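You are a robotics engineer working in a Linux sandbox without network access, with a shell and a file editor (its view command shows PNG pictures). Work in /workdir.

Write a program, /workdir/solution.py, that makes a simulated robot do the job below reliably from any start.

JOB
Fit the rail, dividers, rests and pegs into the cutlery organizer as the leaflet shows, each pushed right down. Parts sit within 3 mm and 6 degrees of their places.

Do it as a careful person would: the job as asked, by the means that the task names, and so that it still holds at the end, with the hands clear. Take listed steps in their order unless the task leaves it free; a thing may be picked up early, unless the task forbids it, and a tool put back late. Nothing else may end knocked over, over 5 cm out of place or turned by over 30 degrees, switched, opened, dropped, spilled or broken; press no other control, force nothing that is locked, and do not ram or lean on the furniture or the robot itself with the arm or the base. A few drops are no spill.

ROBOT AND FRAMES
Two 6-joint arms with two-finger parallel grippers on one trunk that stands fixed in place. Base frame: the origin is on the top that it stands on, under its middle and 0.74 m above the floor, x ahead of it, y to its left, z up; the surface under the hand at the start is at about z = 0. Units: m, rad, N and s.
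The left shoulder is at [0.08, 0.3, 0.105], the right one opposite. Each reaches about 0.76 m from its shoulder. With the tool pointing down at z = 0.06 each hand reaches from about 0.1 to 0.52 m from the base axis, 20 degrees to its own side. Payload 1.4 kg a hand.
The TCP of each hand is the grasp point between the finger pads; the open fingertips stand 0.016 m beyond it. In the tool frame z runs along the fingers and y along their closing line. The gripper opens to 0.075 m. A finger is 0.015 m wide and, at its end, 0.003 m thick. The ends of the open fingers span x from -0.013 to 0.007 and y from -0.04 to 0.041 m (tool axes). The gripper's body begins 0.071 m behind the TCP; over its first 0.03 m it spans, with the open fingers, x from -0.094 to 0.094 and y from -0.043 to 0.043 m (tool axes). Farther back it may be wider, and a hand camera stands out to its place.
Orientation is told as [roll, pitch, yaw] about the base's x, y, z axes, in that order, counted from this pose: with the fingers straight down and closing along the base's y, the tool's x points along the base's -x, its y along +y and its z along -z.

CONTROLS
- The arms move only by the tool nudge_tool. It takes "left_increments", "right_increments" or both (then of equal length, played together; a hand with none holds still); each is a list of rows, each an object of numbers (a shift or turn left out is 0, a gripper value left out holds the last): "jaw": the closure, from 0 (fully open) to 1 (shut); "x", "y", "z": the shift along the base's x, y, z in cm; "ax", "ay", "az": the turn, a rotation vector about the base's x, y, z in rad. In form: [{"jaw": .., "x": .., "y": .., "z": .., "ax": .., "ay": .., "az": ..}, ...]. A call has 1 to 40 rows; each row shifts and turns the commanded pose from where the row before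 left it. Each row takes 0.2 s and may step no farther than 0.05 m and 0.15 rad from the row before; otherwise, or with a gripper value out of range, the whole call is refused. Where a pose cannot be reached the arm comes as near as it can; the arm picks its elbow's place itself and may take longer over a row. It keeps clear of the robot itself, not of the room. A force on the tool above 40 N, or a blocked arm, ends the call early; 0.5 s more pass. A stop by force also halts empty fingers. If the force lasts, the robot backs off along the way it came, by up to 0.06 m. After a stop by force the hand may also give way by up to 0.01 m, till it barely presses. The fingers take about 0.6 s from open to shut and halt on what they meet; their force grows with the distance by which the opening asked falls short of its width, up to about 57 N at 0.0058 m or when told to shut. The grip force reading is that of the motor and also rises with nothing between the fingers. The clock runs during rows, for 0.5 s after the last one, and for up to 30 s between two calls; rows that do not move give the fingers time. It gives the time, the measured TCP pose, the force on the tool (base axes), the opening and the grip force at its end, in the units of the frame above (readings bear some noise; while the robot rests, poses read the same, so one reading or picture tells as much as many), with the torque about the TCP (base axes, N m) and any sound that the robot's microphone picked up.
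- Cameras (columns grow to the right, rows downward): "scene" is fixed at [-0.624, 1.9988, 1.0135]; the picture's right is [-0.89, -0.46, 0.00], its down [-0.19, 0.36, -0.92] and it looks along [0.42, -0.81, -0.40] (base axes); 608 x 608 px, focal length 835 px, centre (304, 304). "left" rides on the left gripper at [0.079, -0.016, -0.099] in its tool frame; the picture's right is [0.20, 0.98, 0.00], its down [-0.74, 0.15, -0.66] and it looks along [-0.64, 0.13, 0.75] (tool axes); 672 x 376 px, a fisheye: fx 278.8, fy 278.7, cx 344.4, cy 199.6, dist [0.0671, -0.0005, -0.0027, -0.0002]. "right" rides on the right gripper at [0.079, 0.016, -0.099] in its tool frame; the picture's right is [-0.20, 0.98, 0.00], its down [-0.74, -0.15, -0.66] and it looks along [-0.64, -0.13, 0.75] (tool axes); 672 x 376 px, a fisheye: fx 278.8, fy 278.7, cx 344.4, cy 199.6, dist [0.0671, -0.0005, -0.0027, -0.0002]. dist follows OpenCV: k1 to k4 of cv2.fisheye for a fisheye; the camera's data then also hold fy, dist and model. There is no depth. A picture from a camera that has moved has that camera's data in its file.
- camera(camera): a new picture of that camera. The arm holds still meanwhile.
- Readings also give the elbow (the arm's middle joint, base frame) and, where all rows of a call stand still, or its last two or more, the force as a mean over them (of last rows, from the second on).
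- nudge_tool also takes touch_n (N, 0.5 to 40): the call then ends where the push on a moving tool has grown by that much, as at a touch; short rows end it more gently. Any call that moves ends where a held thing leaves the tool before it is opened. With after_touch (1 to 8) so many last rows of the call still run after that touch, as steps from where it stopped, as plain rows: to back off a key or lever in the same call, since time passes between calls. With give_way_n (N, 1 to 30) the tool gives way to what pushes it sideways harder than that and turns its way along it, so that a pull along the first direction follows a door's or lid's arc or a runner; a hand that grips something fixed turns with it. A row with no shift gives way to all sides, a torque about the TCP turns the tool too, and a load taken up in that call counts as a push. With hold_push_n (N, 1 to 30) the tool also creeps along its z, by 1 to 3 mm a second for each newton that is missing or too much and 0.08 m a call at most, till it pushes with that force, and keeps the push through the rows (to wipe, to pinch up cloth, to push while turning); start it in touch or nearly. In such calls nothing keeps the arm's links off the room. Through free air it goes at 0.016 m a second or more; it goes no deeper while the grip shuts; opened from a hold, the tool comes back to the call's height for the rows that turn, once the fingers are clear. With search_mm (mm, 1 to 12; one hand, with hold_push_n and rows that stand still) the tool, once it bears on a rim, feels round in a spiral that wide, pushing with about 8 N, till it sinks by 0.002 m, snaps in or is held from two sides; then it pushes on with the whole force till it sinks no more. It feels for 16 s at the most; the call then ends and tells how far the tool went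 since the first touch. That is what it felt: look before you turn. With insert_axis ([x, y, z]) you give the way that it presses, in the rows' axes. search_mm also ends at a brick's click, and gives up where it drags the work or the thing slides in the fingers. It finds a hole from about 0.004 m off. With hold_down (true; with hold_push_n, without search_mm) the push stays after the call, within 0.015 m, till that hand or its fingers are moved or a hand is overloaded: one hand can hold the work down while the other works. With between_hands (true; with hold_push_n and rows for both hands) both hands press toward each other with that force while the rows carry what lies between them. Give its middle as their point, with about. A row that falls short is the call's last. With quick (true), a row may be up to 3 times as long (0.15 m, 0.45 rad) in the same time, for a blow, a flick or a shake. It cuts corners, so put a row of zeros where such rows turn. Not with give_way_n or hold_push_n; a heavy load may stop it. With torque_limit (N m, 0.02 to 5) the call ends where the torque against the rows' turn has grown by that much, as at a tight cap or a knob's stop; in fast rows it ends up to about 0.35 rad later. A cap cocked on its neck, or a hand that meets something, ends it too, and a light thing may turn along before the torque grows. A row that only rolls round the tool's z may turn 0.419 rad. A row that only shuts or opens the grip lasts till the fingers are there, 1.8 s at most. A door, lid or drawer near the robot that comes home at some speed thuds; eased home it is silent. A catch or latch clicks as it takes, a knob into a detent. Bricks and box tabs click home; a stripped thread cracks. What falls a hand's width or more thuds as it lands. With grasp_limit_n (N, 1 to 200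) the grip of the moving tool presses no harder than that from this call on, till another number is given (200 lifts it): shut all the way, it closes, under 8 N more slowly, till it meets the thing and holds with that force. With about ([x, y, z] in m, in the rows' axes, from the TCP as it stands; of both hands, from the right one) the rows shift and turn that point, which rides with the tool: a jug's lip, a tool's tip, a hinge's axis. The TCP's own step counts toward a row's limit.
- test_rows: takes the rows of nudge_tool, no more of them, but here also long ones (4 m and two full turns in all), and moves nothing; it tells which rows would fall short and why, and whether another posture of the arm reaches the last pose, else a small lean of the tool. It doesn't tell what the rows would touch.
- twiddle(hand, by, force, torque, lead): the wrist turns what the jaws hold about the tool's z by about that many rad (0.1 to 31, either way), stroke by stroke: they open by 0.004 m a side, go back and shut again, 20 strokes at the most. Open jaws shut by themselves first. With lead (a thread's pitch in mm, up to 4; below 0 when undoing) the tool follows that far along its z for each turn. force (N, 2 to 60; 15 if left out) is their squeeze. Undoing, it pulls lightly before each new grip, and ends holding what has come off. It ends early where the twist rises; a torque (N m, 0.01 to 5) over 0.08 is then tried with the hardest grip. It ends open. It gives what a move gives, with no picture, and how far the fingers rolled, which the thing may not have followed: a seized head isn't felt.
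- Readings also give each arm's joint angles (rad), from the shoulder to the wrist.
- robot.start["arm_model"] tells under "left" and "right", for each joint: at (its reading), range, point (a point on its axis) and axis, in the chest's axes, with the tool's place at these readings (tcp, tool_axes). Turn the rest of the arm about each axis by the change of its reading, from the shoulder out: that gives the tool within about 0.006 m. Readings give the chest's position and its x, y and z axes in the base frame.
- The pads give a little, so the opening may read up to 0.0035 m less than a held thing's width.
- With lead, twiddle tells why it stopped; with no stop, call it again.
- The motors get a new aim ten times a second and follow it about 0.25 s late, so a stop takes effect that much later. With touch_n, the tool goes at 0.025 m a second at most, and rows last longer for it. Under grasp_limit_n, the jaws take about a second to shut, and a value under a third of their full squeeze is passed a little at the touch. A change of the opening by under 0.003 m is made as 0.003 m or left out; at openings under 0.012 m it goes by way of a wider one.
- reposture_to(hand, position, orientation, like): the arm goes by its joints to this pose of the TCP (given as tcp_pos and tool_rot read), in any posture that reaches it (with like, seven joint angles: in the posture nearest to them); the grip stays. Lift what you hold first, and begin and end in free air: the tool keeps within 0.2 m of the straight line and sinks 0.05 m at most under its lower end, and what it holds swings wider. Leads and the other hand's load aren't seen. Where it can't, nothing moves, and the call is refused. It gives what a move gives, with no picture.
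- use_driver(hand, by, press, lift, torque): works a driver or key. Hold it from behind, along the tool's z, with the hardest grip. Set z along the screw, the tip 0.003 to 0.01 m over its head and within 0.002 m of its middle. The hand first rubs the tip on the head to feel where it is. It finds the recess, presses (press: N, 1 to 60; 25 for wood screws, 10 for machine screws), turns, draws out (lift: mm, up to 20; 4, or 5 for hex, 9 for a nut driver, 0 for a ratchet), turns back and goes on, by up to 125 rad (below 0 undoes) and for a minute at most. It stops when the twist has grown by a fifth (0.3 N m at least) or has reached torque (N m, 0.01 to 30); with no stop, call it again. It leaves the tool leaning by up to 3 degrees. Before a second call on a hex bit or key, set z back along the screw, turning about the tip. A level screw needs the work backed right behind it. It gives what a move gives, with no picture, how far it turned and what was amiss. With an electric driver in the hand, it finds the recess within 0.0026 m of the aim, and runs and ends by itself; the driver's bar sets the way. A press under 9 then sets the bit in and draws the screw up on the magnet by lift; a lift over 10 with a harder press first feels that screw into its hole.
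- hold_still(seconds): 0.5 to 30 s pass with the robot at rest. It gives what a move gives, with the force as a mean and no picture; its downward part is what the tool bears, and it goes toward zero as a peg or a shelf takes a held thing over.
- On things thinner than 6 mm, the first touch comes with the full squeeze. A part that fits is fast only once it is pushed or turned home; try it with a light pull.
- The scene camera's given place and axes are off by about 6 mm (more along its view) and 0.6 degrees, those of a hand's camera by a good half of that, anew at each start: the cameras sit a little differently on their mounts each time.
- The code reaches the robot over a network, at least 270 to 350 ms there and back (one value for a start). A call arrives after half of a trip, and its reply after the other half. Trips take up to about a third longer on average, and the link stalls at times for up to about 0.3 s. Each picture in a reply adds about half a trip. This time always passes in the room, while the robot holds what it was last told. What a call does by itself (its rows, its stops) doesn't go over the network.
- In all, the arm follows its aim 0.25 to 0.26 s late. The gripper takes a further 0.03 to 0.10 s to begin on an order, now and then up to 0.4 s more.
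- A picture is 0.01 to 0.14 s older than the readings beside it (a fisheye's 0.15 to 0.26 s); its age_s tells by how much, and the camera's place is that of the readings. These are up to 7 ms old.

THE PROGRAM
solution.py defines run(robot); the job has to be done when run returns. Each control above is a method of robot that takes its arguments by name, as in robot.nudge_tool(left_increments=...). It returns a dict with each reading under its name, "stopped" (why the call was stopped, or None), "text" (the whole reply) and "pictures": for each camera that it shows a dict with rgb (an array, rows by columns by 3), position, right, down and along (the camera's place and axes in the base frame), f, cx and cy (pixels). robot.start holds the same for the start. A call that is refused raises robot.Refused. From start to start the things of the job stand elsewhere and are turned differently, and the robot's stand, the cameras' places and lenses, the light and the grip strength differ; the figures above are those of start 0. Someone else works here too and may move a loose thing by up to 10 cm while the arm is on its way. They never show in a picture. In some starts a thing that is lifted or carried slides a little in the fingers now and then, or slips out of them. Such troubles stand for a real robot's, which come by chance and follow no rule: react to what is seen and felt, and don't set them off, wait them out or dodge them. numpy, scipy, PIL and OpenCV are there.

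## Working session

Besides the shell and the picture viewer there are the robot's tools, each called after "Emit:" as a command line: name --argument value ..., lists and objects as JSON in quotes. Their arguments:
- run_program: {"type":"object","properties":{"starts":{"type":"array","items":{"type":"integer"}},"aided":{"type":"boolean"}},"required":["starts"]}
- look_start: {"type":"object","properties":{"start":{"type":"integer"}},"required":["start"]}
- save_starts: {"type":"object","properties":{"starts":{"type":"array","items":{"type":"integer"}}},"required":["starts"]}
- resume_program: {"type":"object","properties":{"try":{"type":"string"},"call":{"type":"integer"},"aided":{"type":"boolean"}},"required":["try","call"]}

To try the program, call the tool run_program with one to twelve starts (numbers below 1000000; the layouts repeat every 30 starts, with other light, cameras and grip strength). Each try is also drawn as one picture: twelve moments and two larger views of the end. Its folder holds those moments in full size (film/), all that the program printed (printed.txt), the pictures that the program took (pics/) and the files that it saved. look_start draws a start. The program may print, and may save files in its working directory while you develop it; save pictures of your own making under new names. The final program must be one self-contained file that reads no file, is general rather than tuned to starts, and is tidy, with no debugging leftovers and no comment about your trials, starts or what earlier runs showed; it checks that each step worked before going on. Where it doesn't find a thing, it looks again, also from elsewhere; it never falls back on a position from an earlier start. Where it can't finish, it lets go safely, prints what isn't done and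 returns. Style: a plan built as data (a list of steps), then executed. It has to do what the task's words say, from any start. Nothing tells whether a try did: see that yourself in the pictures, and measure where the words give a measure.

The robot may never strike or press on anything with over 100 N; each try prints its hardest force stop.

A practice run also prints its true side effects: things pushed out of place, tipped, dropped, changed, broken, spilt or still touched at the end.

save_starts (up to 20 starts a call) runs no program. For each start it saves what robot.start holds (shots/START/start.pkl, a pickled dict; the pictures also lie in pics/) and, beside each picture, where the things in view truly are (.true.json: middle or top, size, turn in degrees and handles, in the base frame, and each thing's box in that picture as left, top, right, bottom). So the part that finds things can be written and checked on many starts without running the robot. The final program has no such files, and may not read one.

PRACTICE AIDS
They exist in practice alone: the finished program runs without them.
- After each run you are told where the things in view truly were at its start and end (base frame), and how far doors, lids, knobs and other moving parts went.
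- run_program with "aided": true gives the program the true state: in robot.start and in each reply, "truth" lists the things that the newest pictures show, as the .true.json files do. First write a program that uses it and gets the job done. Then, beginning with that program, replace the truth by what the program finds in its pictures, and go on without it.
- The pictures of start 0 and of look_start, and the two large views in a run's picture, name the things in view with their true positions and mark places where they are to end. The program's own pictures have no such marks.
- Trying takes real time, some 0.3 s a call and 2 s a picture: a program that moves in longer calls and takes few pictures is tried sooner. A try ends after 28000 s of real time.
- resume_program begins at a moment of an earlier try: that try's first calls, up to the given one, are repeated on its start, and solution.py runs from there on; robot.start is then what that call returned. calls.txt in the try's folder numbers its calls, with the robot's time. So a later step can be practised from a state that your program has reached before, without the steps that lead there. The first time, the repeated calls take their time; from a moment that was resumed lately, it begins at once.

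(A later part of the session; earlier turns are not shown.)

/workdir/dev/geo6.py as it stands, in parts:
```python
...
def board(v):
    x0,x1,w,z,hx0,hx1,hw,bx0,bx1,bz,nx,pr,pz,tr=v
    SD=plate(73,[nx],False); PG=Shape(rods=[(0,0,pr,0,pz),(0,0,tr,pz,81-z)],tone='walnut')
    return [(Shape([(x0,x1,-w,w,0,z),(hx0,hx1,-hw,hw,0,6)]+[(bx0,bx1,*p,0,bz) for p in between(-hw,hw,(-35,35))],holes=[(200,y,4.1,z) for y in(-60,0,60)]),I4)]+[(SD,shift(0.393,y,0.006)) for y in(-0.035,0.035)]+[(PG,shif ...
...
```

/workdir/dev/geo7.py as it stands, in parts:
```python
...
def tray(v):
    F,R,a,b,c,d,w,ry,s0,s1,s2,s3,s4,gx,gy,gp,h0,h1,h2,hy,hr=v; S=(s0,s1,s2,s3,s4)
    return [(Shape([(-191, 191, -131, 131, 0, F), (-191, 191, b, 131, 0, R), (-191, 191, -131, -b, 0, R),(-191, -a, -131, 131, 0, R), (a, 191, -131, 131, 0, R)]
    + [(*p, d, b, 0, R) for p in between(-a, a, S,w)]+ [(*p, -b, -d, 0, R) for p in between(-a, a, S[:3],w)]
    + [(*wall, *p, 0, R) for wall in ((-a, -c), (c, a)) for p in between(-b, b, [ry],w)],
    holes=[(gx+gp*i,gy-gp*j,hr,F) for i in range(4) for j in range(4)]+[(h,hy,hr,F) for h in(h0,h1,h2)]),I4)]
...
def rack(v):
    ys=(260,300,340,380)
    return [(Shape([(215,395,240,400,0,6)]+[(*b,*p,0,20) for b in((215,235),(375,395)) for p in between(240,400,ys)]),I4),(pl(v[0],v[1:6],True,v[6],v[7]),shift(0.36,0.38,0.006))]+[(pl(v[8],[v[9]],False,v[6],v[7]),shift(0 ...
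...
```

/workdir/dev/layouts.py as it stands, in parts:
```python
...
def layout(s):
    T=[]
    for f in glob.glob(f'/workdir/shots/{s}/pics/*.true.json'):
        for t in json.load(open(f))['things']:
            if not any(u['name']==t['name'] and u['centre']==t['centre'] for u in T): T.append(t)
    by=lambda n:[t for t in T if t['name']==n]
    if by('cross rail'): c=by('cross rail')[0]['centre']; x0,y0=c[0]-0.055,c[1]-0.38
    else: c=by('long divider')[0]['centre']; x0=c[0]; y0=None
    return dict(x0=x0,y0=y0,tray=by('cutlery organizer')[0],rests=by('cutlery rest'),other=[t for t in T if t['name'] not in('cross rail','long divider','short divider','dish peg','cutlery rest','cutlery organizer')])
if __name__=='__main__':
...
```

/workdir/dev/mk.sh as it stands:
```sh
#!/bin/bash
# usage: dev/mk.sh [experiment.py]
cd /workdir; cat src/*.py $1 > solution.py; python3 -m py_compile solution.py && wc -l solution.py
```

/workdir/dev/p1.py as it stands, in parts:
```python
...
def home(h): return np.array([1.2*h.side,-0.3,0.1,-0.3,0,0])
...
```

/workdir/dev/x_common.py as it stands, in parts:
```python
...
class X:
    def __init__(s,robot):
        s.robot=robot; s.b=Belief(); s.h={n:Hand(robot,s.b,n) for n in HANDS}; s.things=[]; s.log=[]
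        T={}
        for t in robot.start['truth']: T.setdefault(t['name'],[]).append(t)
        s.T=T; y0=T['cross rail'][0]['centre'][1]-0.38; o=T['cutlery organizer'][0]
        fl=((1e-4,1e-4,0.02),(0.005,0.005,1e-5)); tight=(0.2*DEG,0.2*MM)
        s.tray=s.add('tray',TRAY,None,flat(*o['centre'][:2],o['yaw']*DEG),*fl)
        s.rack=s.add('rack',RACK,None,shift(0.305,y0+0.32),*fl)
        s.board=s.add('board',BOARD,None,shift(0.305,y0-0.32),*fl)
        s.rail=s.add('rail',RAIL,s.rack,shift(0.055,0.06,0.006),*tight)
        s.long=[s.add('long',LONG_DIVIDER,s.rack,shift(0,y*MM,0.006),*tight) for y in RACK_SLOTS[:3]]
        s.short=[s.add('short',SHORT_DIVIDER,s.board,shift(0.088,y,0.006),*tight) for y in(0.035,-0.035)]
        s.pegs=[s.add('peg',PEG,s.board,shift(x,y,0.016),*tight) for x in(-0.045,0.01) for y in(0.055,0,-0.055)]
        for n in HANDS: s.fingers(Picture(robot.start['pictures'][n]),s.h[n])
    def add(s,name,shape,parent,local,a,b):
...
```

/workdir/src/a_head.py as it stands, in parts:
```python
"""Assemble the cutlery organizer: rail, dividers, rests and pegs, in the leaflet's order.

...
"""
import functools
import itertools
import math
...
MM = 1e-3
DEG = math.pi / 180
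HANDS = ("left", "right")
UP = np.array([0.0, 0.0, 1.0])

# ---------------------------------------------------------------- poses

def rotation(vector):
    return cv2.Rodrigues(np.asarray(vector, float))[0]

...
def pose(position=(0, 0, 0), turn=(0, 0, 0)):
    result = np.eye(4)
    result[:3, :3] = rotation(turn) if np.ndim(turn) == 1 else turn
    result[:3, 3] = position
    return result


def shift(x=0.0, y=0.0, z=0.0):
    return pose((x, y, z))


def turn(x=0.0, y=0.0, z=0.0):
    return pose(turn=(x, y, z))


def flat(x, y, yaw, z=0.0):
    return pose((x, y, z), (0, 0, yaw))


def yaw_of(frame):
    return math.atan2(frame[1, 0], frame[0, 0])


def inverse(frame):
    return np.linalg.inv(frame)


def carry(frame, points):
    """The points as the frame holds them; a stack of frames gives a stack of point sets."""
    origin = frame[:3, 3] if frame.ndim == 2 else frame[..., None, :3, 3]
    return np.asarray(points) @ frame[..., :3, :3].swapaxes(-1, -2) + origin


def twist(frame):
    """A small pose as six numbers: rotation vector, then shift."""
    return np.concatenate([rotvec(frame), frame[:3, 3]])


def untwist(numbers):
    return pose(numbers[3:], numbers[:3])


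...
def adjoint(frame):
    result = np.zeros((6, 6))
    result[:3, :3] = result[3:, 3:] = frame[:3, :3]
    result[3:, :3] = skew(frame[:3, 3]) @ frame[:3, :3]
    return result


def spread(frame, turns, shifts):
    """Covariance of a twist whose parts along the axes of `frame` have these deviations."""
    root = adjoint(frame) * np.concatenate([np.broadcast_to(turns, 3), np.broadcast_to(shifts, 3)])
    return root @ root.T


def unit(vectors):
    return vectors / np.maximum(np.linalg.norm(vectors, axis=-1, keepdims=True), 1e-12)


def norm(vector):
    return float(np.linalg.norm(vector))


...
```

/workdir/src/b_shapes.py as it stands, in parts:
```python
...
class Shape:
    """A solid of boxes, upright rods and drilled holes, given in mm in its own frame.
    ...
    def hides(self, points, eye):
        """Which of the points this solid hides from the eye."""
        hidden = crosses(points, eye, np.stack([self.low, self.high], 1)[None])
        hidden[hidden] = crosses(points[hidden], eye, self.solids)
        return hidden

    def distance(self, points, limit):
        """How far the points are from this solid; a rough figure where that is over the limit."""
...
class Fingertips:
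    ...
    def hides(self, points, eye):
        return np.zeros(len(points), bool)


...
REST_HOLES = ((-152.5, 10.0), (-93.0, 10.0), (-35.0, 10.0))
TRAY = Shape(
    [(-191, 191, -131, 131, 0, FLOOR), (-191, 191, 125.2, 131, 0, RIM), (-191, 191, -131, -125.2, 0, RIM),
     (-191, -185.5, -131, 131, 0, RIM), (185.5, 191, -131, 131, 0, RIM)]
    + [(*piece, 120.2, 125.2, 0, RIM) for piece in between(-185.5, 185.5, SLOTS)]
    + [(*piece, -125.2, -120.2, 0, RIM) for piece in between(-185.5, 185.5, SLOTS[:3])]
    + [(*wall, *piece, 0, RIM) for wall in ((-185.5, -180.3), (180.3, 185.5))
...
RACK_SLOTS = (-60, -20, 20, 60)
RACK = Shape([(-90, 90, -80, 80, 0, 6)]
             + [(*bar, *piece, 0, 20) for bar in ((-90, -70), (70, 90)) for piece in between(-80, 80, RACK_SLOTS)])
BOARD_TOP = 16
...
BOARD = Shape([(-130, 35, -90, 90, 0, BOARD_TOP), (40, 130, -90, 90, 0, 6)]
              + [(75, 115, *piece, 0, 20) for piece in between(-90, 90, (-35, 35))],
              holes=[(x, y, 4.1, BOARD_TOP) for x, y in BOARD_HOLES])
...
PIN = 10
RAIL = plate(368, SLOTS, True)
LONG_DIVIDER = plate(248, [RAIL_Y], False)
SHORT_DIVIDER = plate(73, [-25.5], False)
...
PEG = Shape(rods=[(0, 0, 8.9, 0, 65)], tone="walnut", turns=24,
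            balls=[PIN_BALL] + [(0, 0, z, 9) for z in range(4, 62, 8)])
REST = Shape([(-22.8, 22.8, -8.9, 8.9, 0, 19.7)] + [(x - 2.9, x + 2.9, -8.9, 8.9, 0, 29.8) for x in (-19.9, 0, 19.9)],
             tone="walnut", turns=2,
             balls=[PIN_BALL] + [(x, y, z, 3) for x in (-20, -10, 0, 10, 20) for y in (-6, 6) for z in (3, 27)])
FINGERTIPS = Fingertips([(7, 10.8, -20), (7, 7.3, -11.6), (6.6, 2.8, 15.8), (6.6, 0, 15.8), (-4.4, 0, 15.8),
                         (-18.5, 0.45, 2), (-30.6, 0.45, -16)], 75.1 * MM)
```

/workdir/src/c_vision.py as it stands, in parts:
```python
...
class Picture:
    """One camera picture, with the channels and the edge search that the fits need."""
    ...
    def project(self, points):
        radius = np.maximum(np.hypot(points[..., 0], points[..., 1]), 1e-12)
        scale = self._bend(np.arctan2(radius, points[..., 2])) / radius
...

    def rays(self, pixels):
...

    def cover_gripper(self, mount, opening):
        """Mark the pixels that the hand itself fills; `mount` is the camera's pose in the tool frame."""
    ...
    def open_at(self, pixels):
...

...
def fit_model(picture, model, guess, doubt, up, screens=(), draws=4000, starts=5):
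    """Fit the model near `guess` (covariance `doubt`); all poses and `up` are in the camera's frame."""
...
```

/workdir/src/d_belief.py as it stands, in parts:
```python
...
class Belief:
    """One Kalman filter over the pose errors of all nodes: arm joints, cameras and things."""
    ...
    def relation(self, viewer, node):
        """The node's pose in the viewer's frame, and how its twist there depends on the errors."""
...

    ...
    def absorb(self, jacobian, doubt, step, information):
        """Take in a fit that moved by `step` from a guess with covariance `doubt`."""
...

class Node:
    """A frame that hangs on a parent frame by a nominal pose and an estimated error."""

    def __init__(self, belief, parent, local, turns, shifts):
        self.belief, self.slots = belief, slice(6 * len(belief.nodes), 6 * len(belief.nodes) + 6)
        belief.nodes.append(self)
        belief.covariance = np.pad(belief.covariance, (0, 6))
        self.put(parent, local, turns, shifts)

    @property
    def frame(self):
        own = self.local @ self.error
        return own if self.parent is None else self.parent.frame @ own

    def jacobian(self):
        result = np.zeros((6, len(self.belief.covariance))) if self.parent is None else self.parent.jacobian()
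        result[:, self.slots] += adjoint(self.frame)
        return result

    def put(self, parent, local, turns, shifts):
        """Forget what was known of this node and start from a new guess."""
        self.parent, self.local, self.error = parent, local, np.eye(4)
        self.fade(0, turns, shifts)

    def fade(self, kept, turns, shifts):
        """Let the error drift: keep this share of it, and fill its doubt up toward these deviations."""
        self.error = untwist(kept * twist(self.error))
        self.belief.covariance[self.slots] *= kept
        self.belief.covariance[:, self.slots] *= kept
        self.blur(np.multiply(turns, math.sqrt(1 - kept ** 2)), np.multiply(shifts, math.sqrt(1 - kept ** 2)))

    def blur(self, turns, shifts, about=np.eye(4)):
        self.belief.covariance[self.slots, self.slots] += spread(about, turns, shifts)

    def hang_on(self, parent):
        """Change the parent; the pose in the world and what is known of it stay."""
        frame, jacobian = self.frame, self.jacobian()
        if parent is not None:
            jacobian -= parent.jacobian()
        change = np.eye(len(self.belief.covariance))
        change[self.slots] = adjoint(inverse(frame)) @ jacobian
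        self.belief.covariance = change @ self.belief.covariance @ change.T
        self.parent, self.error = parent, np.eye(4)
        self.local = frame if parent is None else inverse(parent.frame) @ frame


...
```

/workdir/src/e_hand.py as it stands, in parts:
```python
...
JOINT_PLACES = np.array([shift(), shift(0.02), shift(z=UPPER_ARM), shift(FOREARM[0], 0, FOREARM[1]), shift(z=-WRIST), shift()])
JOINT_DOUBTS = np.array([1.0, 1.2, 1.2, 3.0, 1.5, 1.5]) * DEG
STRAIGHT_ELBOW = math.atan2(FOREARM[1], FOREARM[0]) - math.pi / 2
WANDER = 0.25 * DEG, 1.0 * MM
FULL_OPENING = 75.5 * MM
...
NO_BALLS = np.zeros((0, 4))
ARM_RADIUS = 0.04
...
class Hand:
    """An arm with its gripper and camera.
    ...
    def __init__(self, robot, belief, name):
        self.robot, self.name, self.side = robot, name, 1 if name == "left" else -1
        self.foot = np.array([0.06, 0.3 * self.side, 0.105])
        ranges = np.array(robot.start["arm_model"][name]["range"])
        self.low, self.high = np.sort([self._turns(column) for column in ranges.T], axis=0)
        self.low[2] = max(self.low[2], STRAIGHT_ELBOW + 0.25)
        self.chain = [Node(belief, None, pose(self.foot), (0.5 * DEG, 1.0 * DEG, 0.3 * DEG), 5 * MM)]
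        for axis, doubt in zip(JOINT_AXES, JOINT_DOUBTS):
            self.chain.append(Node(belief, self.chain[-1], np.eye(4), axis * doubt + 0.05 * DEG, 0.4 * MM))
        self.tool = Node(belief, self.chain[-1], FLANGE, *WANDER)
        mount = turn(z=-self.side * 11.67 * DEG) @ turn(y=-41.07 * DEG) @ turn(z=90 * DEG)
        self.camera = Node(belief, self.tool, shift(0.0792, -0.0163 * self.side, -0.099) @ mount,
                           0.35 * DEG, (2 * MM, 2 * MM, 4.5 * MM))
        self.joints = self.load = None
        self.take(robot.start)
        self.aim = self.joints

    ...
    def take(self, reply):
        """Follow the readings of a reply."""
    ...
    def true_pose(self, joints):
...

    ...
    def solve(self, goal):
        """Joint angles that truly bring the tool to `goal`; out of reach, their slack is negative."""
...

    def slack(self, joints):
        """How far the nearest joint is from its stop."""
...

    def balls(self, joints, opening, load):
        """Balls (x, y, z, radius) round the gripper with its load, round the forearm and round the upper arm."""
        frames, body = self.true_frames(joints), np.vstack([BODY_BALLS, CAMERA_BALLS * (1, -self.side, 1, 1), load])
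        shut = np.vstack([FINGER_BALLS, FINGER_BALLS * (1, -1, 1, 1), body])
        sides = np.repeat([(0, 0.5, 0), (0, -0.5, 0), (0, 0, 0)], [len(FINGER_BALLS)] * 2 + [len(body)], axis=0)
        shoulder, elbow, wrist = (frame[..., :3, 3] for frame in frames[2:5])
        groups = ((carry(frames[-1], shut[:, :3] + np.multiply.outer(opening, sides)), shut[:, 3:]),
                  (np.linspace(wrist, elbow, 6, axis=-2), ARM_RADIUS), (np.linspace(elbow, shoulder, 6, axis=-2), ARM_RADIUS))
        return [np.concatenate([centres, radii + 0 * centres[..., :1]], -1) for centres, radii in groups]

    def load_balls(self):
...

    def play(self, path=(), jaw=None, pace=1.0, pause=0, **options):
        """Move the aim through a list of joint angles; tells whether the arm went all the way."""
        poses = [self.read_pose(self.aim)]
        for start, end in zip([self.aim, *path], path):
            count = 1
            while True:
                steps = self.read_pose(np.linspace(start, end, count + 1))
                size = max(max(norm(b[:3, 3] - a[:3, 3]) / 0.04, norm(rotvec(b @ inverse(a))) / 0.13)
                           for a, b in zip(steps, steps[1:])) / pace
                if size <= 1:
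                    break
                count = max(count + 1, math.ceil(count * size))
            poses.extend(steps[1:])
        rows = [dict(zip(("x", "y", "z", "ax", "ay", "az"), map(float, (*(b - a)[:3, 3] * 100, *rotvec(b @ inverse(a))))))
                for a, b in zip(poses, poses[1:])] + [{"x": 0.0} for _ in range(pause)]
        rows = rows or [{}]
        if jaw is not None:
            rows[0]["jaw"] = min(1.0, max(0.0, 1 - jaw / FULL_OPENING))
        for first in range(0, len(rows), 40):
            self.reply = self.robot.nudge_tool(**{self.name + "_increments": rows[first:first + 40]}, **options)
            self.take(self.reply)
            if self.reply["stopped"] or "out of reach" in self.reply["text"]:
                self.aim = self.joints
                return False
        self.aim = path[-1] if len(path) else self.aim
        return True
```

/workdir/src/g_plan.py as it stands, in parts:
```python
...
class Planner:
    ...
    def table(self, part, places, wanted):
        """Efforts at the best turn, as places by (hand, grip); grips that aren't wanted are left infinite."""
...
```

View /workdir/pics/a.png

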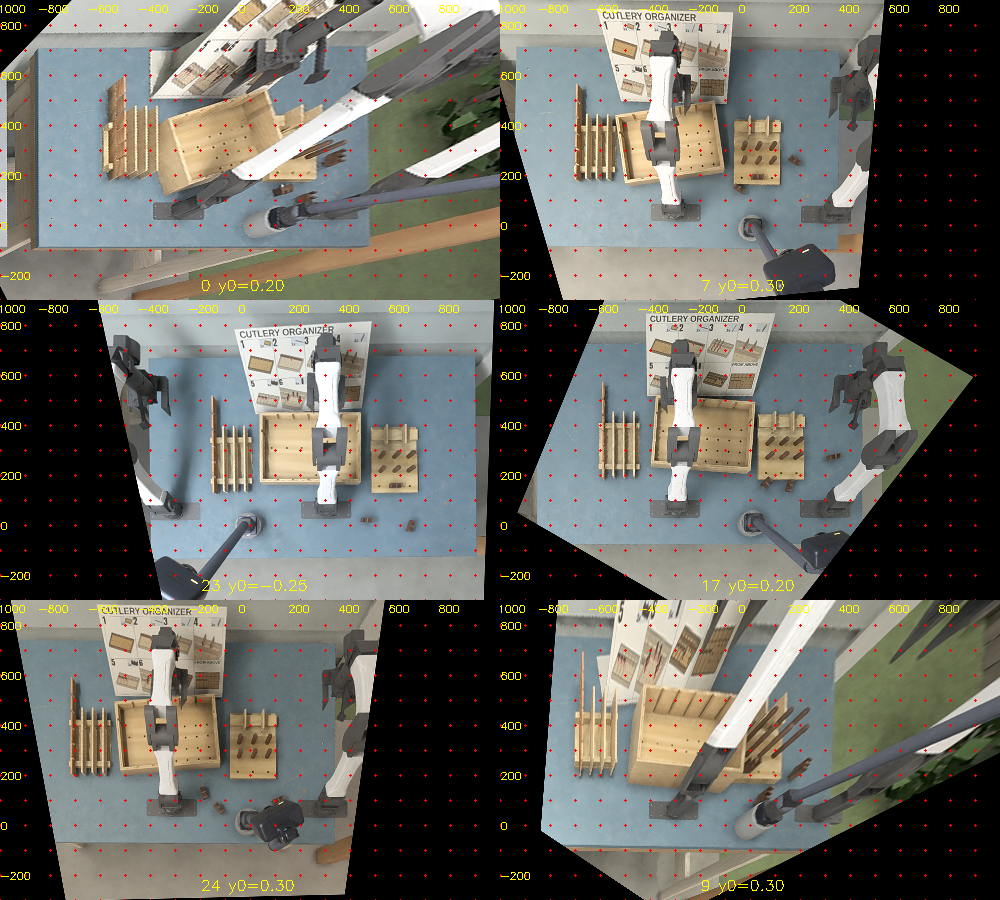

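```bash
cd /workdir && python3 - <<'E'
p='src/d_belief.py'; s=open(p).read()
a=s.index('class Node:')
s=s[:a]+'''class Node:
    """A frame that hangs on a parent frame by a nominal pose and an estimated error."""

    def __init__(self, belief, parent, local, doubt):
        self.belief, self.slots = belief, slice(6 * len(belief.nodes), 6 * len(belief.nodes) + 6)
        belief.nodes.append(self)
        belief.covariance = np.pad(belief.covariance, (0, 6))
        self.put(parent, local, doubt)

    @property
    def own(self):
        return self.local @ self.error

    @property
    def frame(self):
        return self.own if self.parent is None else self.parent.frame @ self.own

    def jacobian(self):
        result = np.zeros((6, len(self.belief.covariance))) if self.parent is None else self.parent.jacobian()
        result[:, self.slots] += adjoint(self.frame)
        return result

    def put(self, parent, local, doubt):
        """Forget what was known of this node and start from a new guess."""
        self.parent, self.local, self.error = parent, local, np.eye(4)
        self.fade(0, doubt)

    def fade(self, kept, doubt):
        """Let the error drift: keep this share of it, and fill its covariance up toward `doubt`."""
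        self.error = untwist(kept * twist(self.error))
        self.belief.covariance[self.slots] *= kept
        self.belief.covariance[:, self.slots] *= kept
        self.blur((1 - kept ** 2) * doubt)

    def blur(self, doubt):
        self.belief.covariance[self.slots, self.slots] += doubt


class Thing(Node):
    """A solid on the table, in a fixture or in a hand."""

    def __init__(self, belief, name, shape, parent, local, doubt):
        super().__init__(belief, parent, local, doubt)
        self.name, self.shape = name, shape

    def balls_in(self, frame):
        return np.hstack([carry(inverse(frame) @ self.frame, self.shape.balls[:, :3]), self.shape.balls[:, 3:]])
'''
open(p,'w').write(s)

p='src/a_head.py'; s=open(p).read()
s=s.replace('''def spread(frame, turns, shifts):
    """Covariance of a twist whose parts along the axes of `frame` have these deviations."""
    root = adjoint(frame) * np.concatenate([np.broadcast_to(turns, 3), np.broadcast_to(shifts, 3)])
    return root @ root.T
''','''def spread(degrees, millimetres, axes=np.eye(4)):
    """Covariance of a twist whose turns and shifts along these axes have the given deviations."""
    root = adjoint(axes) * np.concatenate([np.broadcast_to(degrees, 3) * DEG, np.broadcast_to(millimetres, 3) * MM])
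    return root @ root.T


def level(frame):
    """The base's axes as seen from the frame."""
    return pose(turn=frame[:3, :3].T)
''')
open(p,'w').write(s)

p='src/e_hand.py'; s=open(p).read()
s=s.replace("JOINT_DOUBTS = np.array([1.0, 1.2, 1.2, 3.0, 1.5, 1.5]) * DEG","JOINT_DOUBTS = (1.0, 1.2, 1.2, 3.0, 1.5, 1.5)")
s=s.replace("WANDER = 0.25 * DEG, 1.0 * MM","WANDER = spread(0.25, 1.0)")
s=s.replace("pose(self.foot), (0.5 * DEG, 1.0 * DEG, 0.3 * DEG), 5 * MM)]","pose(self.foot), spread((0.5, 1.0, 0.3), 5))]")
s=s.replace("np.eye(4), axis * doubt + 0.05 * DEG, 0.4 * MM))","np.eye(4), spread(axis * doubt + 0.05, 0.4)))")
s=s.replace("*WANDER","WANDER")
s=s.replace('''@ mount,
                           0.35 * DEG, (2 * MM, 2 * MM, 4.5 * MM))''','''@ mount, spread(0.35, (2, 2, 4.5)))''')
s=s.replace('''        self.joints = self.load = None
''','''        self.home = np.array([1.15 * self.side, -0.15, 0.0, -0.4, 0.0, 0.0])
        self.joints = self.load = self.view = None
''')
s=s.replace('''round the gripper with its load, round the forearm and round the upper arm."""''','''round the gripper with its load, the forearm and the upper arm."""''')
open(p,'w').write(s)
E
cat > src/f_room.py <<'E'


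# ---------------------------------------------------------------- room to move

MAST = Shape([(-50, 50, -50, 50, 0, 70), (-250, 35, -40, 40, 0, 900)])
ARM_BASE = Shape([(-38, 38, -102, 102, 0, 12), (-42, 42, -42, 42, 0, 130)])
RESTING_ARM = Shape([(-60, 50, -85, 50, 100, 450), (0, 260, 0, 500, 200, 450)])
LEAFLET = Shape([(0, 200, -320, 320, 0, 310)])
UNSEEN = Shape([(-100, 700, -900, 900, 0, 95), (530, 700, -900, 900, 0, 300),
                (-300, 0, 420, 900, 0, 900), (-300, 0, -900, -420, 0, 900)])
SURROUNDINGS = Shape([(680, 900, -1200, 1200, 0, 900), (-300, 0, 720, 1200, 0, 900), (-300, 0, -1200, -720, 0, 900)])
LEAFLET_LEAN = 26 * DEG
FAR = 0.025
BERTH = 0.015
RAISE = np.array([0, -0.8, 0.1, 0.2, 0, 0])


class Room:
    """Tells how near an arm would come to the table, the things and the robot, and finds ways round them.

    Only one arm works at a time; the other is taken to be at its home.
    """

    def __init__(self, hands, things):
        self.hands, self.things = hands, things
        self.robot = [(MAST, np.eye(4))] + [(ARM_BASE, shift(*hand.foot[:2])) for hand in hands]
        self.fences = [(UNSEEN, np.eye(4))]
        self.random = np.random.default_rng(0)

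    def solids(self, skip=()):
        return self.robot + self.fences + [(thing.shape, thing.frame) for thing in self.things if thing not in skip]

    @staticmethod
    def ball_gaps(balls, solids):
        """The gap between each ball and the nearest solid; gaps over FAR are told as FAR."""
        centres, radii = balls[..., :3], balls[..., 3]
        gaps = np.full(radii.shape, FAR)
        low, high = (centres - radii[..., None]).reshape(-1, 3).min(0), (centres + radii[..., None]).reshape(-1, 3).max(0)
        for shape, frame in solids:
            corners = carry(frame, shape.corners)
            if (corners.min(0) < high + FAR).all() and (corners.max(0) > low - FAR).all():
                gaps = np.minimum(gaps, shape.distance(carry(inverse(frame), centres), FAR + radii) - radii)
        return gaps

    def gap(self, hand, joints, opening, load=NO_BALLS, skip=()):
        """The smallest gap round the arm at each of a stack of joint angles."""
        gripper, forearm, upper_arm = hand.balls(joints, opening, load)
        balls = np.concatenate([gripper, forearm], -2)
        other_arm = RESTING_ARM, np.diag([1, -hand.side, 1, 1]) @ shift(hand.foot[0], abs(hand.foot[1]))
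        gaps = np.minimum(self.ball_gaps(balls, self.solids(skip) + [other_arm]), balls[..., 2] - balls[..., 3])
        offsets = gripper[..., None, :3] - upper_arm[..., None, :, :3]
        own = np.sqrt(np.einsum("...k,...k", offsets, offsets)).min(-1) - gripper[..., 3] - ARM_RADIUS
        return np.minimum(gaps.min(-1), own.min(-1))

    def route(self, hand, goal, opening):
        """Joint angles that lead to the goal with a berth that narrows only toward the ends, or None."""
        load, skip = hand.load_balls(), [hand.load]
        ends = np.array([hand.aim, goal])
        end_poses = hand.true_pose(ends)
        end_gaps = self.gap(hand, ends, opening, load, skip)
        probes = np.vstack([[(0, 0, 0), (0.09, 0, -0.11), (-0.09, 0, -0.07)], load[::max(1, len(load) // 4), :3]])

        def free(a, b):
            sweep = np.linalg.norm(np.diff(carry(hand.true_pose(np.linspace(a, b, 5)), probes), axis=0), axis=2).sum(0).max()
            steps = np.linspace(a, b, 3 + int(sweep / 0.008))
            away = np.linalg.norm(hand.true_pose(steps)[:, None, :3, 3] - end_poses[:, :3, 3], axis=2)
            needed = np.minimum((end_gaps - 0.7 * MM + 0.25 * np.maximum(away - 0.03, 0)).min(1), BERTH)
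            return all((self.gap(hand, steps[some], opening, load, skip) >= needed[some]).all()
                       for some in (slice(2, None, 5), slice(None)))

        if free(*ends):
            return [goal]
        trees = [[[ends[0]]], [[ends[1]]]]
        for attempt in range(500):
            side = attempt % 2
            if attempt < 8:
                stem, joints = trees[side][0], hand.solve(shift(z=0.025 * (attempt // 2 + 1)) @ end_poses[side])
            else:
                stem = trees[side][self.random.integers(len(trees[side]))]
                jump = self.random.uniform(0.03, min(0.6, 0.1 + attempt / 300)) * (RAISE + 0.5 * self.random.standard_normal(6))
                joints = np.clip(stem[-1] + jump, hand.low + 0.07, hand.high - 0.07)
            if hand.slack(joints) < 0.02 or not free(stem[-1], joints):
                continue
            trees[side].append(stem + [joints])
            partners = sorted(trees[1 - side], key=lambda branch: 0.05 * norm(branch[-1] - joints) - hand.true_pose(branch[-1])[2, 3])
            for partner in partners[:2]:
                if free(joints, partner[-1]):
                    path = (stem + [joints] + partner[::-1])[::1 - 2 * side]
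                    for k in range(len(path) - 2, 0, -1):
                        if free(path[k - 1], path[k + 1]):
                            del path[k]
                    return path[1:]
        return None

    def paced(self, hand, path, opening):
        """The path cut into steps of one row each, the shorter the nearer the arm is to something."""
        corners = np.array([hand.aim, *path])
        fine = np.vstack([np.linspace(a, b, 2 + int(norm(b - a) / 0.02))[1:] for a, b in zip(corners, corners[1:])])
        places = hand.true_pose(np.vstack([corners[:1], fine]))[:, :3, 3]
        lengths = np.maximum(np.linalg.norm(np.diff(places, axis=0), axis=1),
                             0.25 * abs(np.diff(fine, axis=0, prepend=corners[:1])).max(1))
        to_corner = np.linalg.norm(places[1:, None] - hand.true_pose(corners)[:, :3, 3], axis=2).min(1)
        strides = np.minimum(1.5 * self.gap(hand, fine, opening, hand.load_balls(), [hand.load]), 0.01 + 0.6 * to_corner)
        rows = np.append(0, np.cumsum(lengths / np.clip(strides, 0.007, 0.035)))
        marks = np.linspace(0, rows[-1], math.ceil(rows[-1]) + 1)[1:]
        return list(np.stack([np.interp(marks, rows, column) for column in np.vstack([corners[:1], fine]).T], 1))

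    def travel(self, hand, goal, jaw=None):
        """Take the arm to these joint angles, after the other has gone home."""
        for other in self.hands:
            if other is not hand and goal is not hand.home and norm(other.aim - other.home) > 0.01:
                self.travel(other, other.home)
        opening = max(hand.opening, jaw or 0)
        path = self.route(hand, goal, opening)
        if path is None:
            raise Trouble(f"no free way for the {hand.name} arm")
        hand.play(self.paced(hand, path, opening), jaw=jaw, pause=2)
E
cat > src/g_bench.py <<'E'


# ---------------------------------------------------------------- looking

CELL = 0.005
TABLE = np.stack(np.meshgrid(np.arange(-0.1, 0.7, CELL), np.arange(-0.95, 0.95, CELL), [0.0]), -1)[:, :, 0]
TABLE_REACH = 0.6
LOOK_LOW, LOOK_HIGH = np.array([-0.9, -0.9, -1.0, -1.2, -1.0, -1.9]), np.array([0.9, 1.1, 1.0, -0.1, 1.0, 1.9])
GRAIN = spread(0.03, 0.1)
SNUG = spread(0.2, 0.2)
NUDGED = spread((0, 0, 1.5), (5, 5, 0))

# What the kit's two stands hold at first: (name, shape, x, y, z in mm).
STOCK = {
    RACK: [("rail", RAIL, 55, RACK_SLOTS[3], 6)] + [("long divider", LONG_DIVIDER, 0, y, 6) for y in RACK_SLOTS[:3]],
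    BOARD: [("short divider", SHORT_DIVIDER, 88, y, 6) for y in (-35, 35)]
    + [("peg", PEG, x, y, BOARD_TOP) for x in (-45, 10) for y in (-55, 0, 55)],
}

# The ways in which a loose part can come to rest on the table.
ATTITUDES = {
    REST: [shift(z=PIN * MM), shift(z=BOARD_TOP * MM), shift(z=8.9 * MM) @ turn(x=90 * DEG),
           shift(z=10.3 * MM) @ turn(y=26.8 * DEG)],
    PEG: [shift(z=8.9 * MM) @ turn(x=90 * DEG)],
}


class View(Picture):
    """A picture by a hand's camera; it holds good till that hand moves."""

    def __init__(self, hand, data):
        super().__init__(data)
        self.hand = hand
        self.cover_gripper(hand.camera.own, hand.opening)

    def pixels(self, points):
        return self.project(carry(inverse(self.hand.camera.frame), points))

    def point_at(self, pixel, height):
        camera = self.hand.camera.frame
        ray = camera[:3, :3] @ self.rays(pixel)
        return camera[:3, 3] + ray * (height - camera[2, 3]) / min(ray[2], -0.05)

    def silhouette(self, shape, frame):
        mask = np.zeros_like(self.blind)
        for box in shape.solids:
            corners = carry(inverse(self.hand.camera.frame) @ frame, list(itertools.product(*box)))
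            if corners[:, 2].min() > 0.005:
                cv2.fillConvexPoly(mask, cv2.convexHull(np.rint(self.project(corners)).astype(np.int32)), 1)
        return mask

    def wood_map(self, height):
        """The table from above: 1 where wood stands this high, -1 where it doesn't, 0 where the picture doesn't tell."""
        wood = np.where(self.rgb[..., 0] > 1.25 * self.rgb[..., 2] + 3, 1, -1).astype(np.float32) * (self.blind == 0)
        layers = [cv2.remap(wood, self.pixels(TABLE + (0, 0, z)).astype(np.float32), None, cv2.INTER_LINEAR)
                  for z in (2 * MM, height)]
        return np.minimum(*layers) * (np.linalg.norm(TABLE - self.hand.camera.frame[:3, 3], axis=2) < 0.75)

    def walnut_mask(self):
        red, green, blue = cv2.split(cv2.GaussianBlur(self.rgb, (0, 0), 1) + 4)
        mask = ((red * blue > 1.0 * green ** 2) & (red > 1.15 * green) & (self.blind == 0)).astype(np.uint8)
        return cv2.morphologyEx(mask, cv2.MORPH_OPEN, np.ones((3, 3), np.uint8))


class Bench:
    """The things on the table: finds them, and keeps track of them from picture to picture."""

    def __init__(self, robot):
        self.robot, self.belief, self.things = robot, Belief(), []
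        self.hands = [Hand(robot, self.belief, name) for name in HANDS]
        self.room = Room(self.hands, self.things)
        self.random = np.random.default_rng(0)
        self.uncalibrated = list(self.hands)
        self.tray, self.rack, self.board = (self.add(*kind) for kind in (("organizer", TRAY), ("rack", RACK), ("board", BOARD)))
        for stand in (self.rack, self.board):
            for name, shape, *place in STOCK[stand.shape]:
                self.add(name, shape, stand, pose(np.array(place) * MM))
        for hand in self.hands:
            self.picture(hand, robot.start)

    def add(self, name, shape, parent=None, local=shift(z=-1)):
        """A new thing; till it's found, it is kept out of the way under the table."""
        self.things.append(Thing(self.belief, name, shape, parent, local, SNUG))
        return self.things[-1]

    def picture(self, hand, reply=None):
        data = (reply or self.robot.camera(camera=hand.name))["pictures"][hand.name]
        if hand in self.uncalibrated and hand.opening > FULL_OPENING - 1 * MM:
            guess, jacobian = self.belief.relation(hand.camera, hand.tool)
            doubt = self.belief.doubt(jacobian) + GRAIN
            fit = fit_model(Picture(data), [(FINGERTIPS, np.eye(4))], guess, doubt, UP)
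            if fit.support > 0.7:
                self.belief.absorb(jacobian, doubt, twist(fit.frame @ inverse(guess)), fit.information)
                self.uncalibrated.remove(hand)
        hand.view = View(hand, data)
        return hand.view

    def model(self, thing):
        return [(thing.shape, np.eye(4))] + [(part.shape, part.own) for part in self.things if part.parent is thing]

    def fit(self, view, thing, upset=0):
        """Fit the thing and what it holds, allowing for an upset of this covariance."""
        back = inverse(view.hand.camera.frame)
        guess, jacobian = self.belief.relation(view.hand.camera, thing)
        doubt = self.belief.doubt(jacobian) + adjoint(guess) @ (GRAIN + upset) @ adjoint(guess).T
        others = [(other.shape, other.frame) for other in self.things if thing not in (other, other.parent)]
        screens = [(shape, back @ frame) for shape, frame in others + self.room.robot]
        fit = fit_model(view, self.model(thing), guess, doubt, back[:3, 2], screens)
        fit.upset, fit.news = upset, (jacobian, doubt, twist(fit.frame @ inverse(guess)), fit.information)
        return fit

    def accept(self, thing, fit, least):
        if fit.support < least or fit.count < 25 or fit.cost > 40:
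            return False
        thing.blur(fit.upset)
        self.belief.absorb(*fit.news)
        return True

    def see(self, view, thing, *upsets, least=0.45):
        """Correct the thing's pose by the picture; an upset is believed only if it fits clearly better."""
        best = self.fit(view, thing)
        for upset in upsets:
            if best.support < 0.8 or best.cost > 12:
                wider = self.fit(view, thing, upset)
                if wider.merit > best.merit + 0.05:
                    best = wider
        return self.accept(thing, best, least)

    def recognise(self, view, thing, guesses, least):
        """Try the thing at each of these rough poses on the table, and keep the one that fits."""
        def suppose(frame):
            thing.put(None, frame, spread((0.1, 0.1, 30), (100, 100, 0.2), level(frame)))
            guess, jacobian = self.belief.relation(view.hand.camera, thing)
            middle = carry(guess, (thing.shape.low + thing.shape.high) / 2)
            across = unit(np.cross(middle, (0, 1, 0)))
            sight = pose(middle, np.stack([across, np.cross(unit(middle), across), unit(middle)], 1))
            size = norm(thing.shape.high - thing.shape.low) / MM
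            blob = spread(2 + 300 / size, (2 + size / 70, 2 + size / 70, 100), sight)
            self.belief.absorb(jacobian, self.belief.doubt(jacobian) + GRAIN, np.zeros(6), inverse(blob))
            return self.fit(view, thing)

        before = thing.parent, thing.own
        if guesses and self.accept(thing, suppose(max(guesses, key=lambda frame: suppose(frame).merit)), least):
            return True
        thing.put(*before, NUDGED + SNUG)
        return False

    def sights(self, view, cameras, points, distance, solids=()):
        """How well each camera pose shows each point, from 0 to 1."""
        local = carry(inverse(cameras), points)
        lengths = np.linalg.norm(local, axis=-1)
        steep = np.clip(((cameras[:, None, 2, 3] - points[:, 2]) / lengths - 0.35) / 0.4, 0, 1)
        result = view.open_at(view.project(local)) * steep * np.exp(-3 * np.log(lengths / distance) ** 2)
        result *= np.clip(2.5 * local[..., 2] / lengths - 1, 0, 1)
        for (row, camera), (shape, frame) in itertools.product(zip(result, cameras), solids):
            row *= ~shape.hides(carry(inverse(frame), points), carry(inverse(frame), camera[:3, 3]))
        return result

    def screens(self, skip=()):
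        return self.room.robot + [(thing.shape, thing.frame) for thing in self.things
                                  if thing.parent not in [hand.tool for hand in self.hands] and thing not in skip]

    def look(self, points, distance, weights=None, skip=()):
        """Take a picture from where a camera best shows the points from about this distance."""
        weights = np.full(len(points), 1 / len(points)) if weights is None else weights / weights.sum()
        options = []
        for hand in self.hands:
            joints = self.random.uniform(LOOK_LOW, LOOK_HIGH, (12000, 6))
            joints[:, 0] += math.atan2(*(weights @ points - hand.foot)[1::-1])
            cameras = hand.true_pose(joints) @ hand.camera.own
            toward = weights @ points - cameras[:, :3, 3]
            promise = (unit(toward) * cameras[:, :3, 2]).sum(1) - unit(toward)[:, 2]
            promise -= abs(np.log(np.linalg.norm(toward, axis=1) / distance)) + 9 * (hand.slack(joints) < 0.06)
            joints, cameras = (both[np.argsort(-promise)[:400]] for both in (joints, cameras))
            toll = 0.03 * np.linalg.norm(joints - hand.aim, axis=1) + 0.15 * (hand.load is not None)
            toll += 9 * (self.room.gap(hand, joints, hand.opening, hand.load_balls(), [hand.load]) < 0.02)
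            best = np.argsort(toll - self.sights(hand.view, cameras, points, distance) @ weights)[:12]
            worth = self.sights(hand.view, cameras[best], points, distance, self.screens(skip)) @ weights - toll[best]
            options += [(value, hand, joints[k]) for value, k in zip(worth, best) if value > -1]
        for _, hand, joints in sorted(options, key=lambda option: -option[0])[:4]:
            with contextlib.suppress(Trouble):
                self.room.travel(hand, joints)
                return self.picture(hand)
        raise Trouble("no camera can be brought to look")

    def look_at(self, thing, frame, distance):
        return self.look(carry(frame, thing.shape.corners), distance, skip=self.things)

    def footprint(self, view, fixture):
        """Where on the table the fixture's outline best matches the wood in the picture, as (score, pose)."""
        model = self.model(fixture)
        corners = np.vstack([carry(local, shape.corners) for shape, local in model])
        half = round(np.linalg.norm(corners[:, :2], axis=1).max() / CELL) + 4
        inside = np.zeros((2 * half + 1,) * 2, np.uint8)
        for shape, local in model:
            cv2.fillConvexPoly(inside, cv2.convexHull(np.rint(carry(local, shape.corners)[:, :2] / CELL + half).astype(np.int32)), 1)
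        inside = cv2.morphologyEx(inside, cv2.MORPH_CLOSE, np.ones((9, 9), np.uint8))
        ring = cv2.dilate(inside, np.ones((7, 7), np.uint8)) - inside
        template = (inside / inside.sum() - ring / ring.sum()).astype(np.float32)
        wood = np.pad(view.wood_map(0.8 * fixture.shape.high[2]), half)
        found = []
        for angle in range(0, 360, 3):
            turned = cv2.warpAffine(template, cv2.getRotationMatrix2D((half, half), -angle, 1), template.shape)
            _, score, _, (column, row) = cv2.minMaxLoc(cv2.matchTemplate(wood, turned, cv2.TM_CCORR))
            found.append((score, flat(*TABLE[row, column, :2], angle * DEG)))
        return max(found, key=lambda match: match[0])

    def scan(self, fixtures):
        """Look along the table and give the likeliest rough pose of each fixture."""
        matches = [[] for _ in fixtures]
        for y in (0.5, 0.17, -0.17, -0.5):
            view = self.look(np.array([(0.3 + a, y + b, 0) for a in (-0.15, 0, 0.15) for b in (-0.2, 0, 0.2)]), 0.42, skip=self.things)
            for fixture, found in zip(fixtures, matches):
                found.append(self.footprint(view, fixture))
        return [max(found, key=lambda match: match[0])[1] for found in matches]

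    def find_fixture(self, fixture, hint):
        for attempt in range(6):
            if attempt in (2, 4):
                hint, = self.scan([fixture])
            view = self.look_at(fixture, hint, 0.36)
            _, frame = self.footprint(view, fixture)
            if self.recognise(view, fixture, [frame, frame @ turn(z=math.pi)], 0.55):
                return
        raise Trouble(f"the {fixture.name} can't be found")

    def blobs(self, view, part):
        """Patches of walnut that no known thing explains, as (mask, middle on the table)."""
        mask = view.walnut_mask()
        for thing in self.things:
            if thing is not part and (thing.shape.tone == "walnut" or thing.shape is RAIL):
                mask &= 1 - cv2.dilate(view.silhouette(thing.shape, thing.frame), np.ones((7, 7), np.uint8))
        count, labels, stats, middles = cv2.connectedComponentsWithStats(mask)
        found = []
        for k in range(1, count):
            point = view.point_at(middles[k], 0.02)
            area = stats[k, cv2.CC_STAT_AREA] * (norm(point - view.hand.camera.frame[:3, 3]) / view.focal[0] / MM) ** 2
            on_table = -0.09 < point[0] < 0.52 and abs(point[1] - self.middle) < TABLE_REACH + 0.05
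            if 250 < area < 4000 and stats[k, cv2.CC_STAT_AREA] > 60 and on_table:
                found.append(((labels == k).astype(np.uint8), point))
        return found

    def likely_poses(self, view, shape, mask):
        """The few resting poses of the shape whose silhouettes best cover the mask."""
        centre, pixel = (shape.low + shape.high) / 2, np.argwhere(mask).mean(0)[::-1]
        scored = []
        for attitude, angle in itertools.product(ATTITUDES[shape], range(0, 360, 12)):
            frame = turn(z=angle * DEG) @ attitude
            frame = pose(view.point_at(pixel, carry(frame, centre)[2]) - carry(frame, centre)) @ frame
            silhouette = view.silhouette(shape, frame) & (view.blind == 0)
            if angle < 180 or attitude[2, 2] < 0.99:
                scored.append(((silhouette & mask).sum() / (silhouette | mask).sum(), frame))
        return [frame for _, frame in sorted(scored, key=lambda pair: -pair[0])[:8]]

    def find_part(self, part, near):
        """Search the table for a loose part, from this point outward."""
        part.put(None, shift(z=-1), SNUG)
        unseen = TABLE[::8, ::8].reshape(-1, 3) + (0, 0, 0.025)
        unseen = unseen[(unseen[:, 0] < 0.5) & (abs(unseen[:, 1] - self.middle) < TABLE_REACH)]
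        unseen = unseen[self.room.ball_gaps(np.pad(unseen, ((0, 0), (0, 1))), self.room.solids()) > 0.005]
        weights = np.exp(-np.linalg.norm(unseen - near, axis=1) / 0.08)
        for _ in range(14):
            while self.leads:
                point = self.leads.pop(int(np.argmin([norm(lead - near) for lead in self.leads])))
                if self.examine(part, point):
                    return
            some = np.argsort(-weights)[:100]
            view = self.look(unseen[some], 0.28, weights[some])
            self.see(view, self.board, NUDGED)
            weights *= 1 - 0.995 * np.minimum(2.5 * self.sights(view, view.hand.camera.frame[None], unseen, 0.28, self.screens())[0], 1)
            self.leads = [point for _, point in self.blobs(view, part)]
        raise Trouble(f"a {part.name} can't be found")

    def examine(self, part, point):
        """Take a close look at a patch of walnut, and tell whether it is this part."""
        for _ in range(2):
            view = self.look(point + 0.02 * np.array([(1, 1, 0), (1, -1, 0), (-1, 1, 0), (-1, -1, 0), (0, 0, 0.8)]), 0.19)
            close = [mask for mask, middle in self.blobs(view, part) if norm(middle - point) < 0.04]
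            if not close:
                return False
            if self.recognise(view, part, [frame for mask in close for frame in self.likely_poses(view, part.shape, mask)], 0.5):
                return True
        return False

    def survey(self):
        """Find the organizer, the two stands and the loose rests."""
        for hand in self.hands:
            hand.play([np.append(hand.aim[0], hand.home[1:]), hand.home], pace=0.8)
        fixtures = [self.tray, self.rack, self.board]
        for fixture, hint in zip(fixtures, self.scan(fixtures)):
            self.find_fixture(fixture, hint)
        self.middle, self.leads = (self.rack.frame[1, 3] + self.board.frame[1, 3]) / 2, []
        front = max(carry(fixture.frame, fixture.shape.corners)[:, 0].max() for fixture in fixtures) + 0.015
        self.room.fences = [(SURROUNDINGS, shift(y=self.middle)),
                            (LEAFLET, shift(front, self.tray.frame[1, 3]) @ turn(y=LEAFLET_LEAN))]
        for _ in REST_HOLES:
            self.find_part(self.add("rest", REST), carry(self.board.frame, (-0.12, 0, 0)))
E
git init -q 2>/dev/null; mv src/g_plan.py src/h_plan.py
python3 - <<'E'
p='/workdir/src/a_head.py'; s=open(p).read()
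s=s.replace("import functools\n","import contextlib\nimport functools\n")
s=s.replace('''

# ---------------------------------------------------------------- poses
''','''

class Trouble(Exception):
    """Something didn't go as it should; the text says what."""


# ---------------------------------------------------------------- poses
''')
open(p,'w').write(s)
p='/workdir/src/e_hand.py'; s=open(p).read()
s=s.replace('''        """Move the aim through a list of joint angles; tells whether the arm went all the way."""''','''        """Move the aim through a list of joint angles, then stand still for `pause` rows."""''')
s=s.replace('''            self.reply = self.robot.nudge_tool(**{self.name + "_increments": rows[first:first + 40]}, **options)
            self.take(self.reply)
            if self.reply["stopped"] or "out of reach" in self.reply["text"]:
                self.aim = self.joints
                return False
        self.aim = path[-1] if len(path) else self.aim
        return True
''','''            reply = self.robot.nudge_tool(**{self.name + "_increments": rows[first:first + 40]}, **options)
            self.take(reply)
            if reply["stopped"] or "out of reach" in reply["text"]:
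                self.aim = self.joints
                raise Trouble(f"the {self.name} arm was stopped: {reply['stopped'] or 'out of reach'}")
        self.aim = path[-1] if len(path) else self.aim
''')
open(p,'w').write(s)
E
cat > dev/trace.py <<'E'


# ---- development trace (not part of the final program)
import pickle, time, traceback
np.set_printoptions(precision=1,suppress=True,linewidth=200)
LOG=[]; MOVES=[]; STATE=dict(bench=None,calls=0,t=0,truth=None)
def say(*a): print('[%d t%.0f p%d]'%(STATE['calls'],STATE['t'],len(LOG)-1),*a,flush=True)
class Spy:
    def __init__(s,r): s.r=r; s.start=r.start; s.Refused=r.Refused; STATE['truth']=r.start.get('truth')
    def __getattr__(s,n):
        f=getattr(s.r,n)
        def g(**k):
            STATE['calls']+=1; o=f(**k); STATE['t']=o.get('time',STATE['t']); STATE['truth']=o.get('truth',STATE['truth'])
            if o.get('stopped') or 'sound' in o.get('text',''): say('STOP/SOUND',o.get('stopped'),[l for l in o['text'].split('\n') if not l.startswith(('left_','right_','chest','time'))][:4])
            return o
        return g
def snap(b,h): return dict(mount=h.camera.own,cam=h.camera.frame,things=[(t.name,t.frame) for t in b.things])
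_picture=Bench.picture
def picture(s,h,reply=None):
    v=_picture(s,h,reply); STATE['bench']=s
    LOG.append(dict(hand=h.name,jpg=cv2.imencode('.png',v.rgb.astype(np.uint8))[1],data=dict(f=v.focal[0],fy=v.focal[1],cx=v.centre[0],cy=v.centre[1],dist=v.dist,position=v.given[:3,3],right=v.given[:3,0],down=v.given[:3,1],along=v.given[:3,2]),opening=h.opening,joints=h.joints,truth=STATE['truth'],fits=[],call=STATE['calls'],load=s.things.index(h.load) if h.load else None,**snap(s,h)))
    v.entry=LOG[-1]; return v
Bench.picture=picture
_fit=Bench.fit
def fit(s,v,t,upset=0):
    f=_fit(s,v,t,upset); f.view=v; f.guess=s.belief.relation(v.hand.camera,t)[0]
    v.entry['fits'].append(dict(thing=s.things.index(t),guess=f.guess,frame=f.frame,doubt=f.news[1],support=f.support,count=f.count,cost=f.cost,wide=np.ndim(upset)>0,parents=[s.things.index(u.parent) if u.parent in s.things else None for u in s.things],**snap(s,v.hand))); return f
Bench.fit=fit
_accept=Bench.accept
def accept(s,t,f,least):
    ok=_accept(s,t,f,least); d=twist(inverse(f.guess)@f.frame)
    say('   fit %s %.2f n%d c%.0f'%(t.name,f.support,f.count,f.cost),np.r_[d[3:]*1000,np.degrees(d[:3])],'WIDE' if np.ndim(f.upset) else '','' if ok else 'REJECT')
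    f.view.entry.update(snap(s,f.view.hand)); return ok
Bench.accept=accept
_play=Hand.play
def play(s,path=(),**k):
    before=s.joints
    try: _play(s,path,**k)
    finally: MOVES.append(dict(hand=s.name,before=before,path=np.array(path),aim=s.aim,joints=s.joints,force=s.force,opening=s.opening,call=STATE['calls'],load=s.load.name if s.load else None))
Hand.play=play
def traced(cls,name,fmt=lambda *a,**k:''):
    f=getattr(cls,name)
    def g(s,*a,**k):
        say(name,fmt(*a,**k))
        try: return f(s,*a,**k)
        except Trouble as e: say('TROUBLE in',name,e); raise
    setattr(cls,name,g)
traced(Bench,'find_fixture',lambda t,h:'%s %s'%(t.name,h[:2,3]*1000)); traced(Bench,'find_part',lambda t,n:'%s %s'%(t.name,n*1000)); traced(Bench,'examine',lambda t,n:n*1000)
_fp=Bench.footprint
def fp(s,v,t):
    r=_fp(s,v,t); say('   footprint %s %.2f'%(t.name,r[0]),r[1][:2,3]*1000,'%.0f'%(yaw_of(r[1])/DEG)); return r
Bench.footprint=fp
def dump():
    pickle.dump(LOG,open('log.pkl','wb')); pickle.dump(MOVES,open('moves.pkl','wb'))
    for t in STATE['bench'].things: print('END',t.name,(carry(t.frame,(t.shape.low+t.shape.high)/2)*1000),'yaw %.1f tilt %.1f'%(yaw_of(t.frame)/DEG,math.acos(min(1,t.frame[2,2]))/DEG))
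    print('cpu %.0f'%time.process_time(),'pictures',len(LOG),'calls',STATE['calls'],'t',STATE['t'])
_run=run
def run(robot):
    try: _run(Spy(robot))
    except Exception: traceback.print_exc(); print(traceback.format_exc())
    finally: dump()
E
cat > /tmp/x.py <<'E'
def run(robot):
    Bench(robot).survey()
E
cat dev/trace.py >> /tmp/x.py; dev/mk.sh /tmp/x.py
```

```text
1333 solution.py
```

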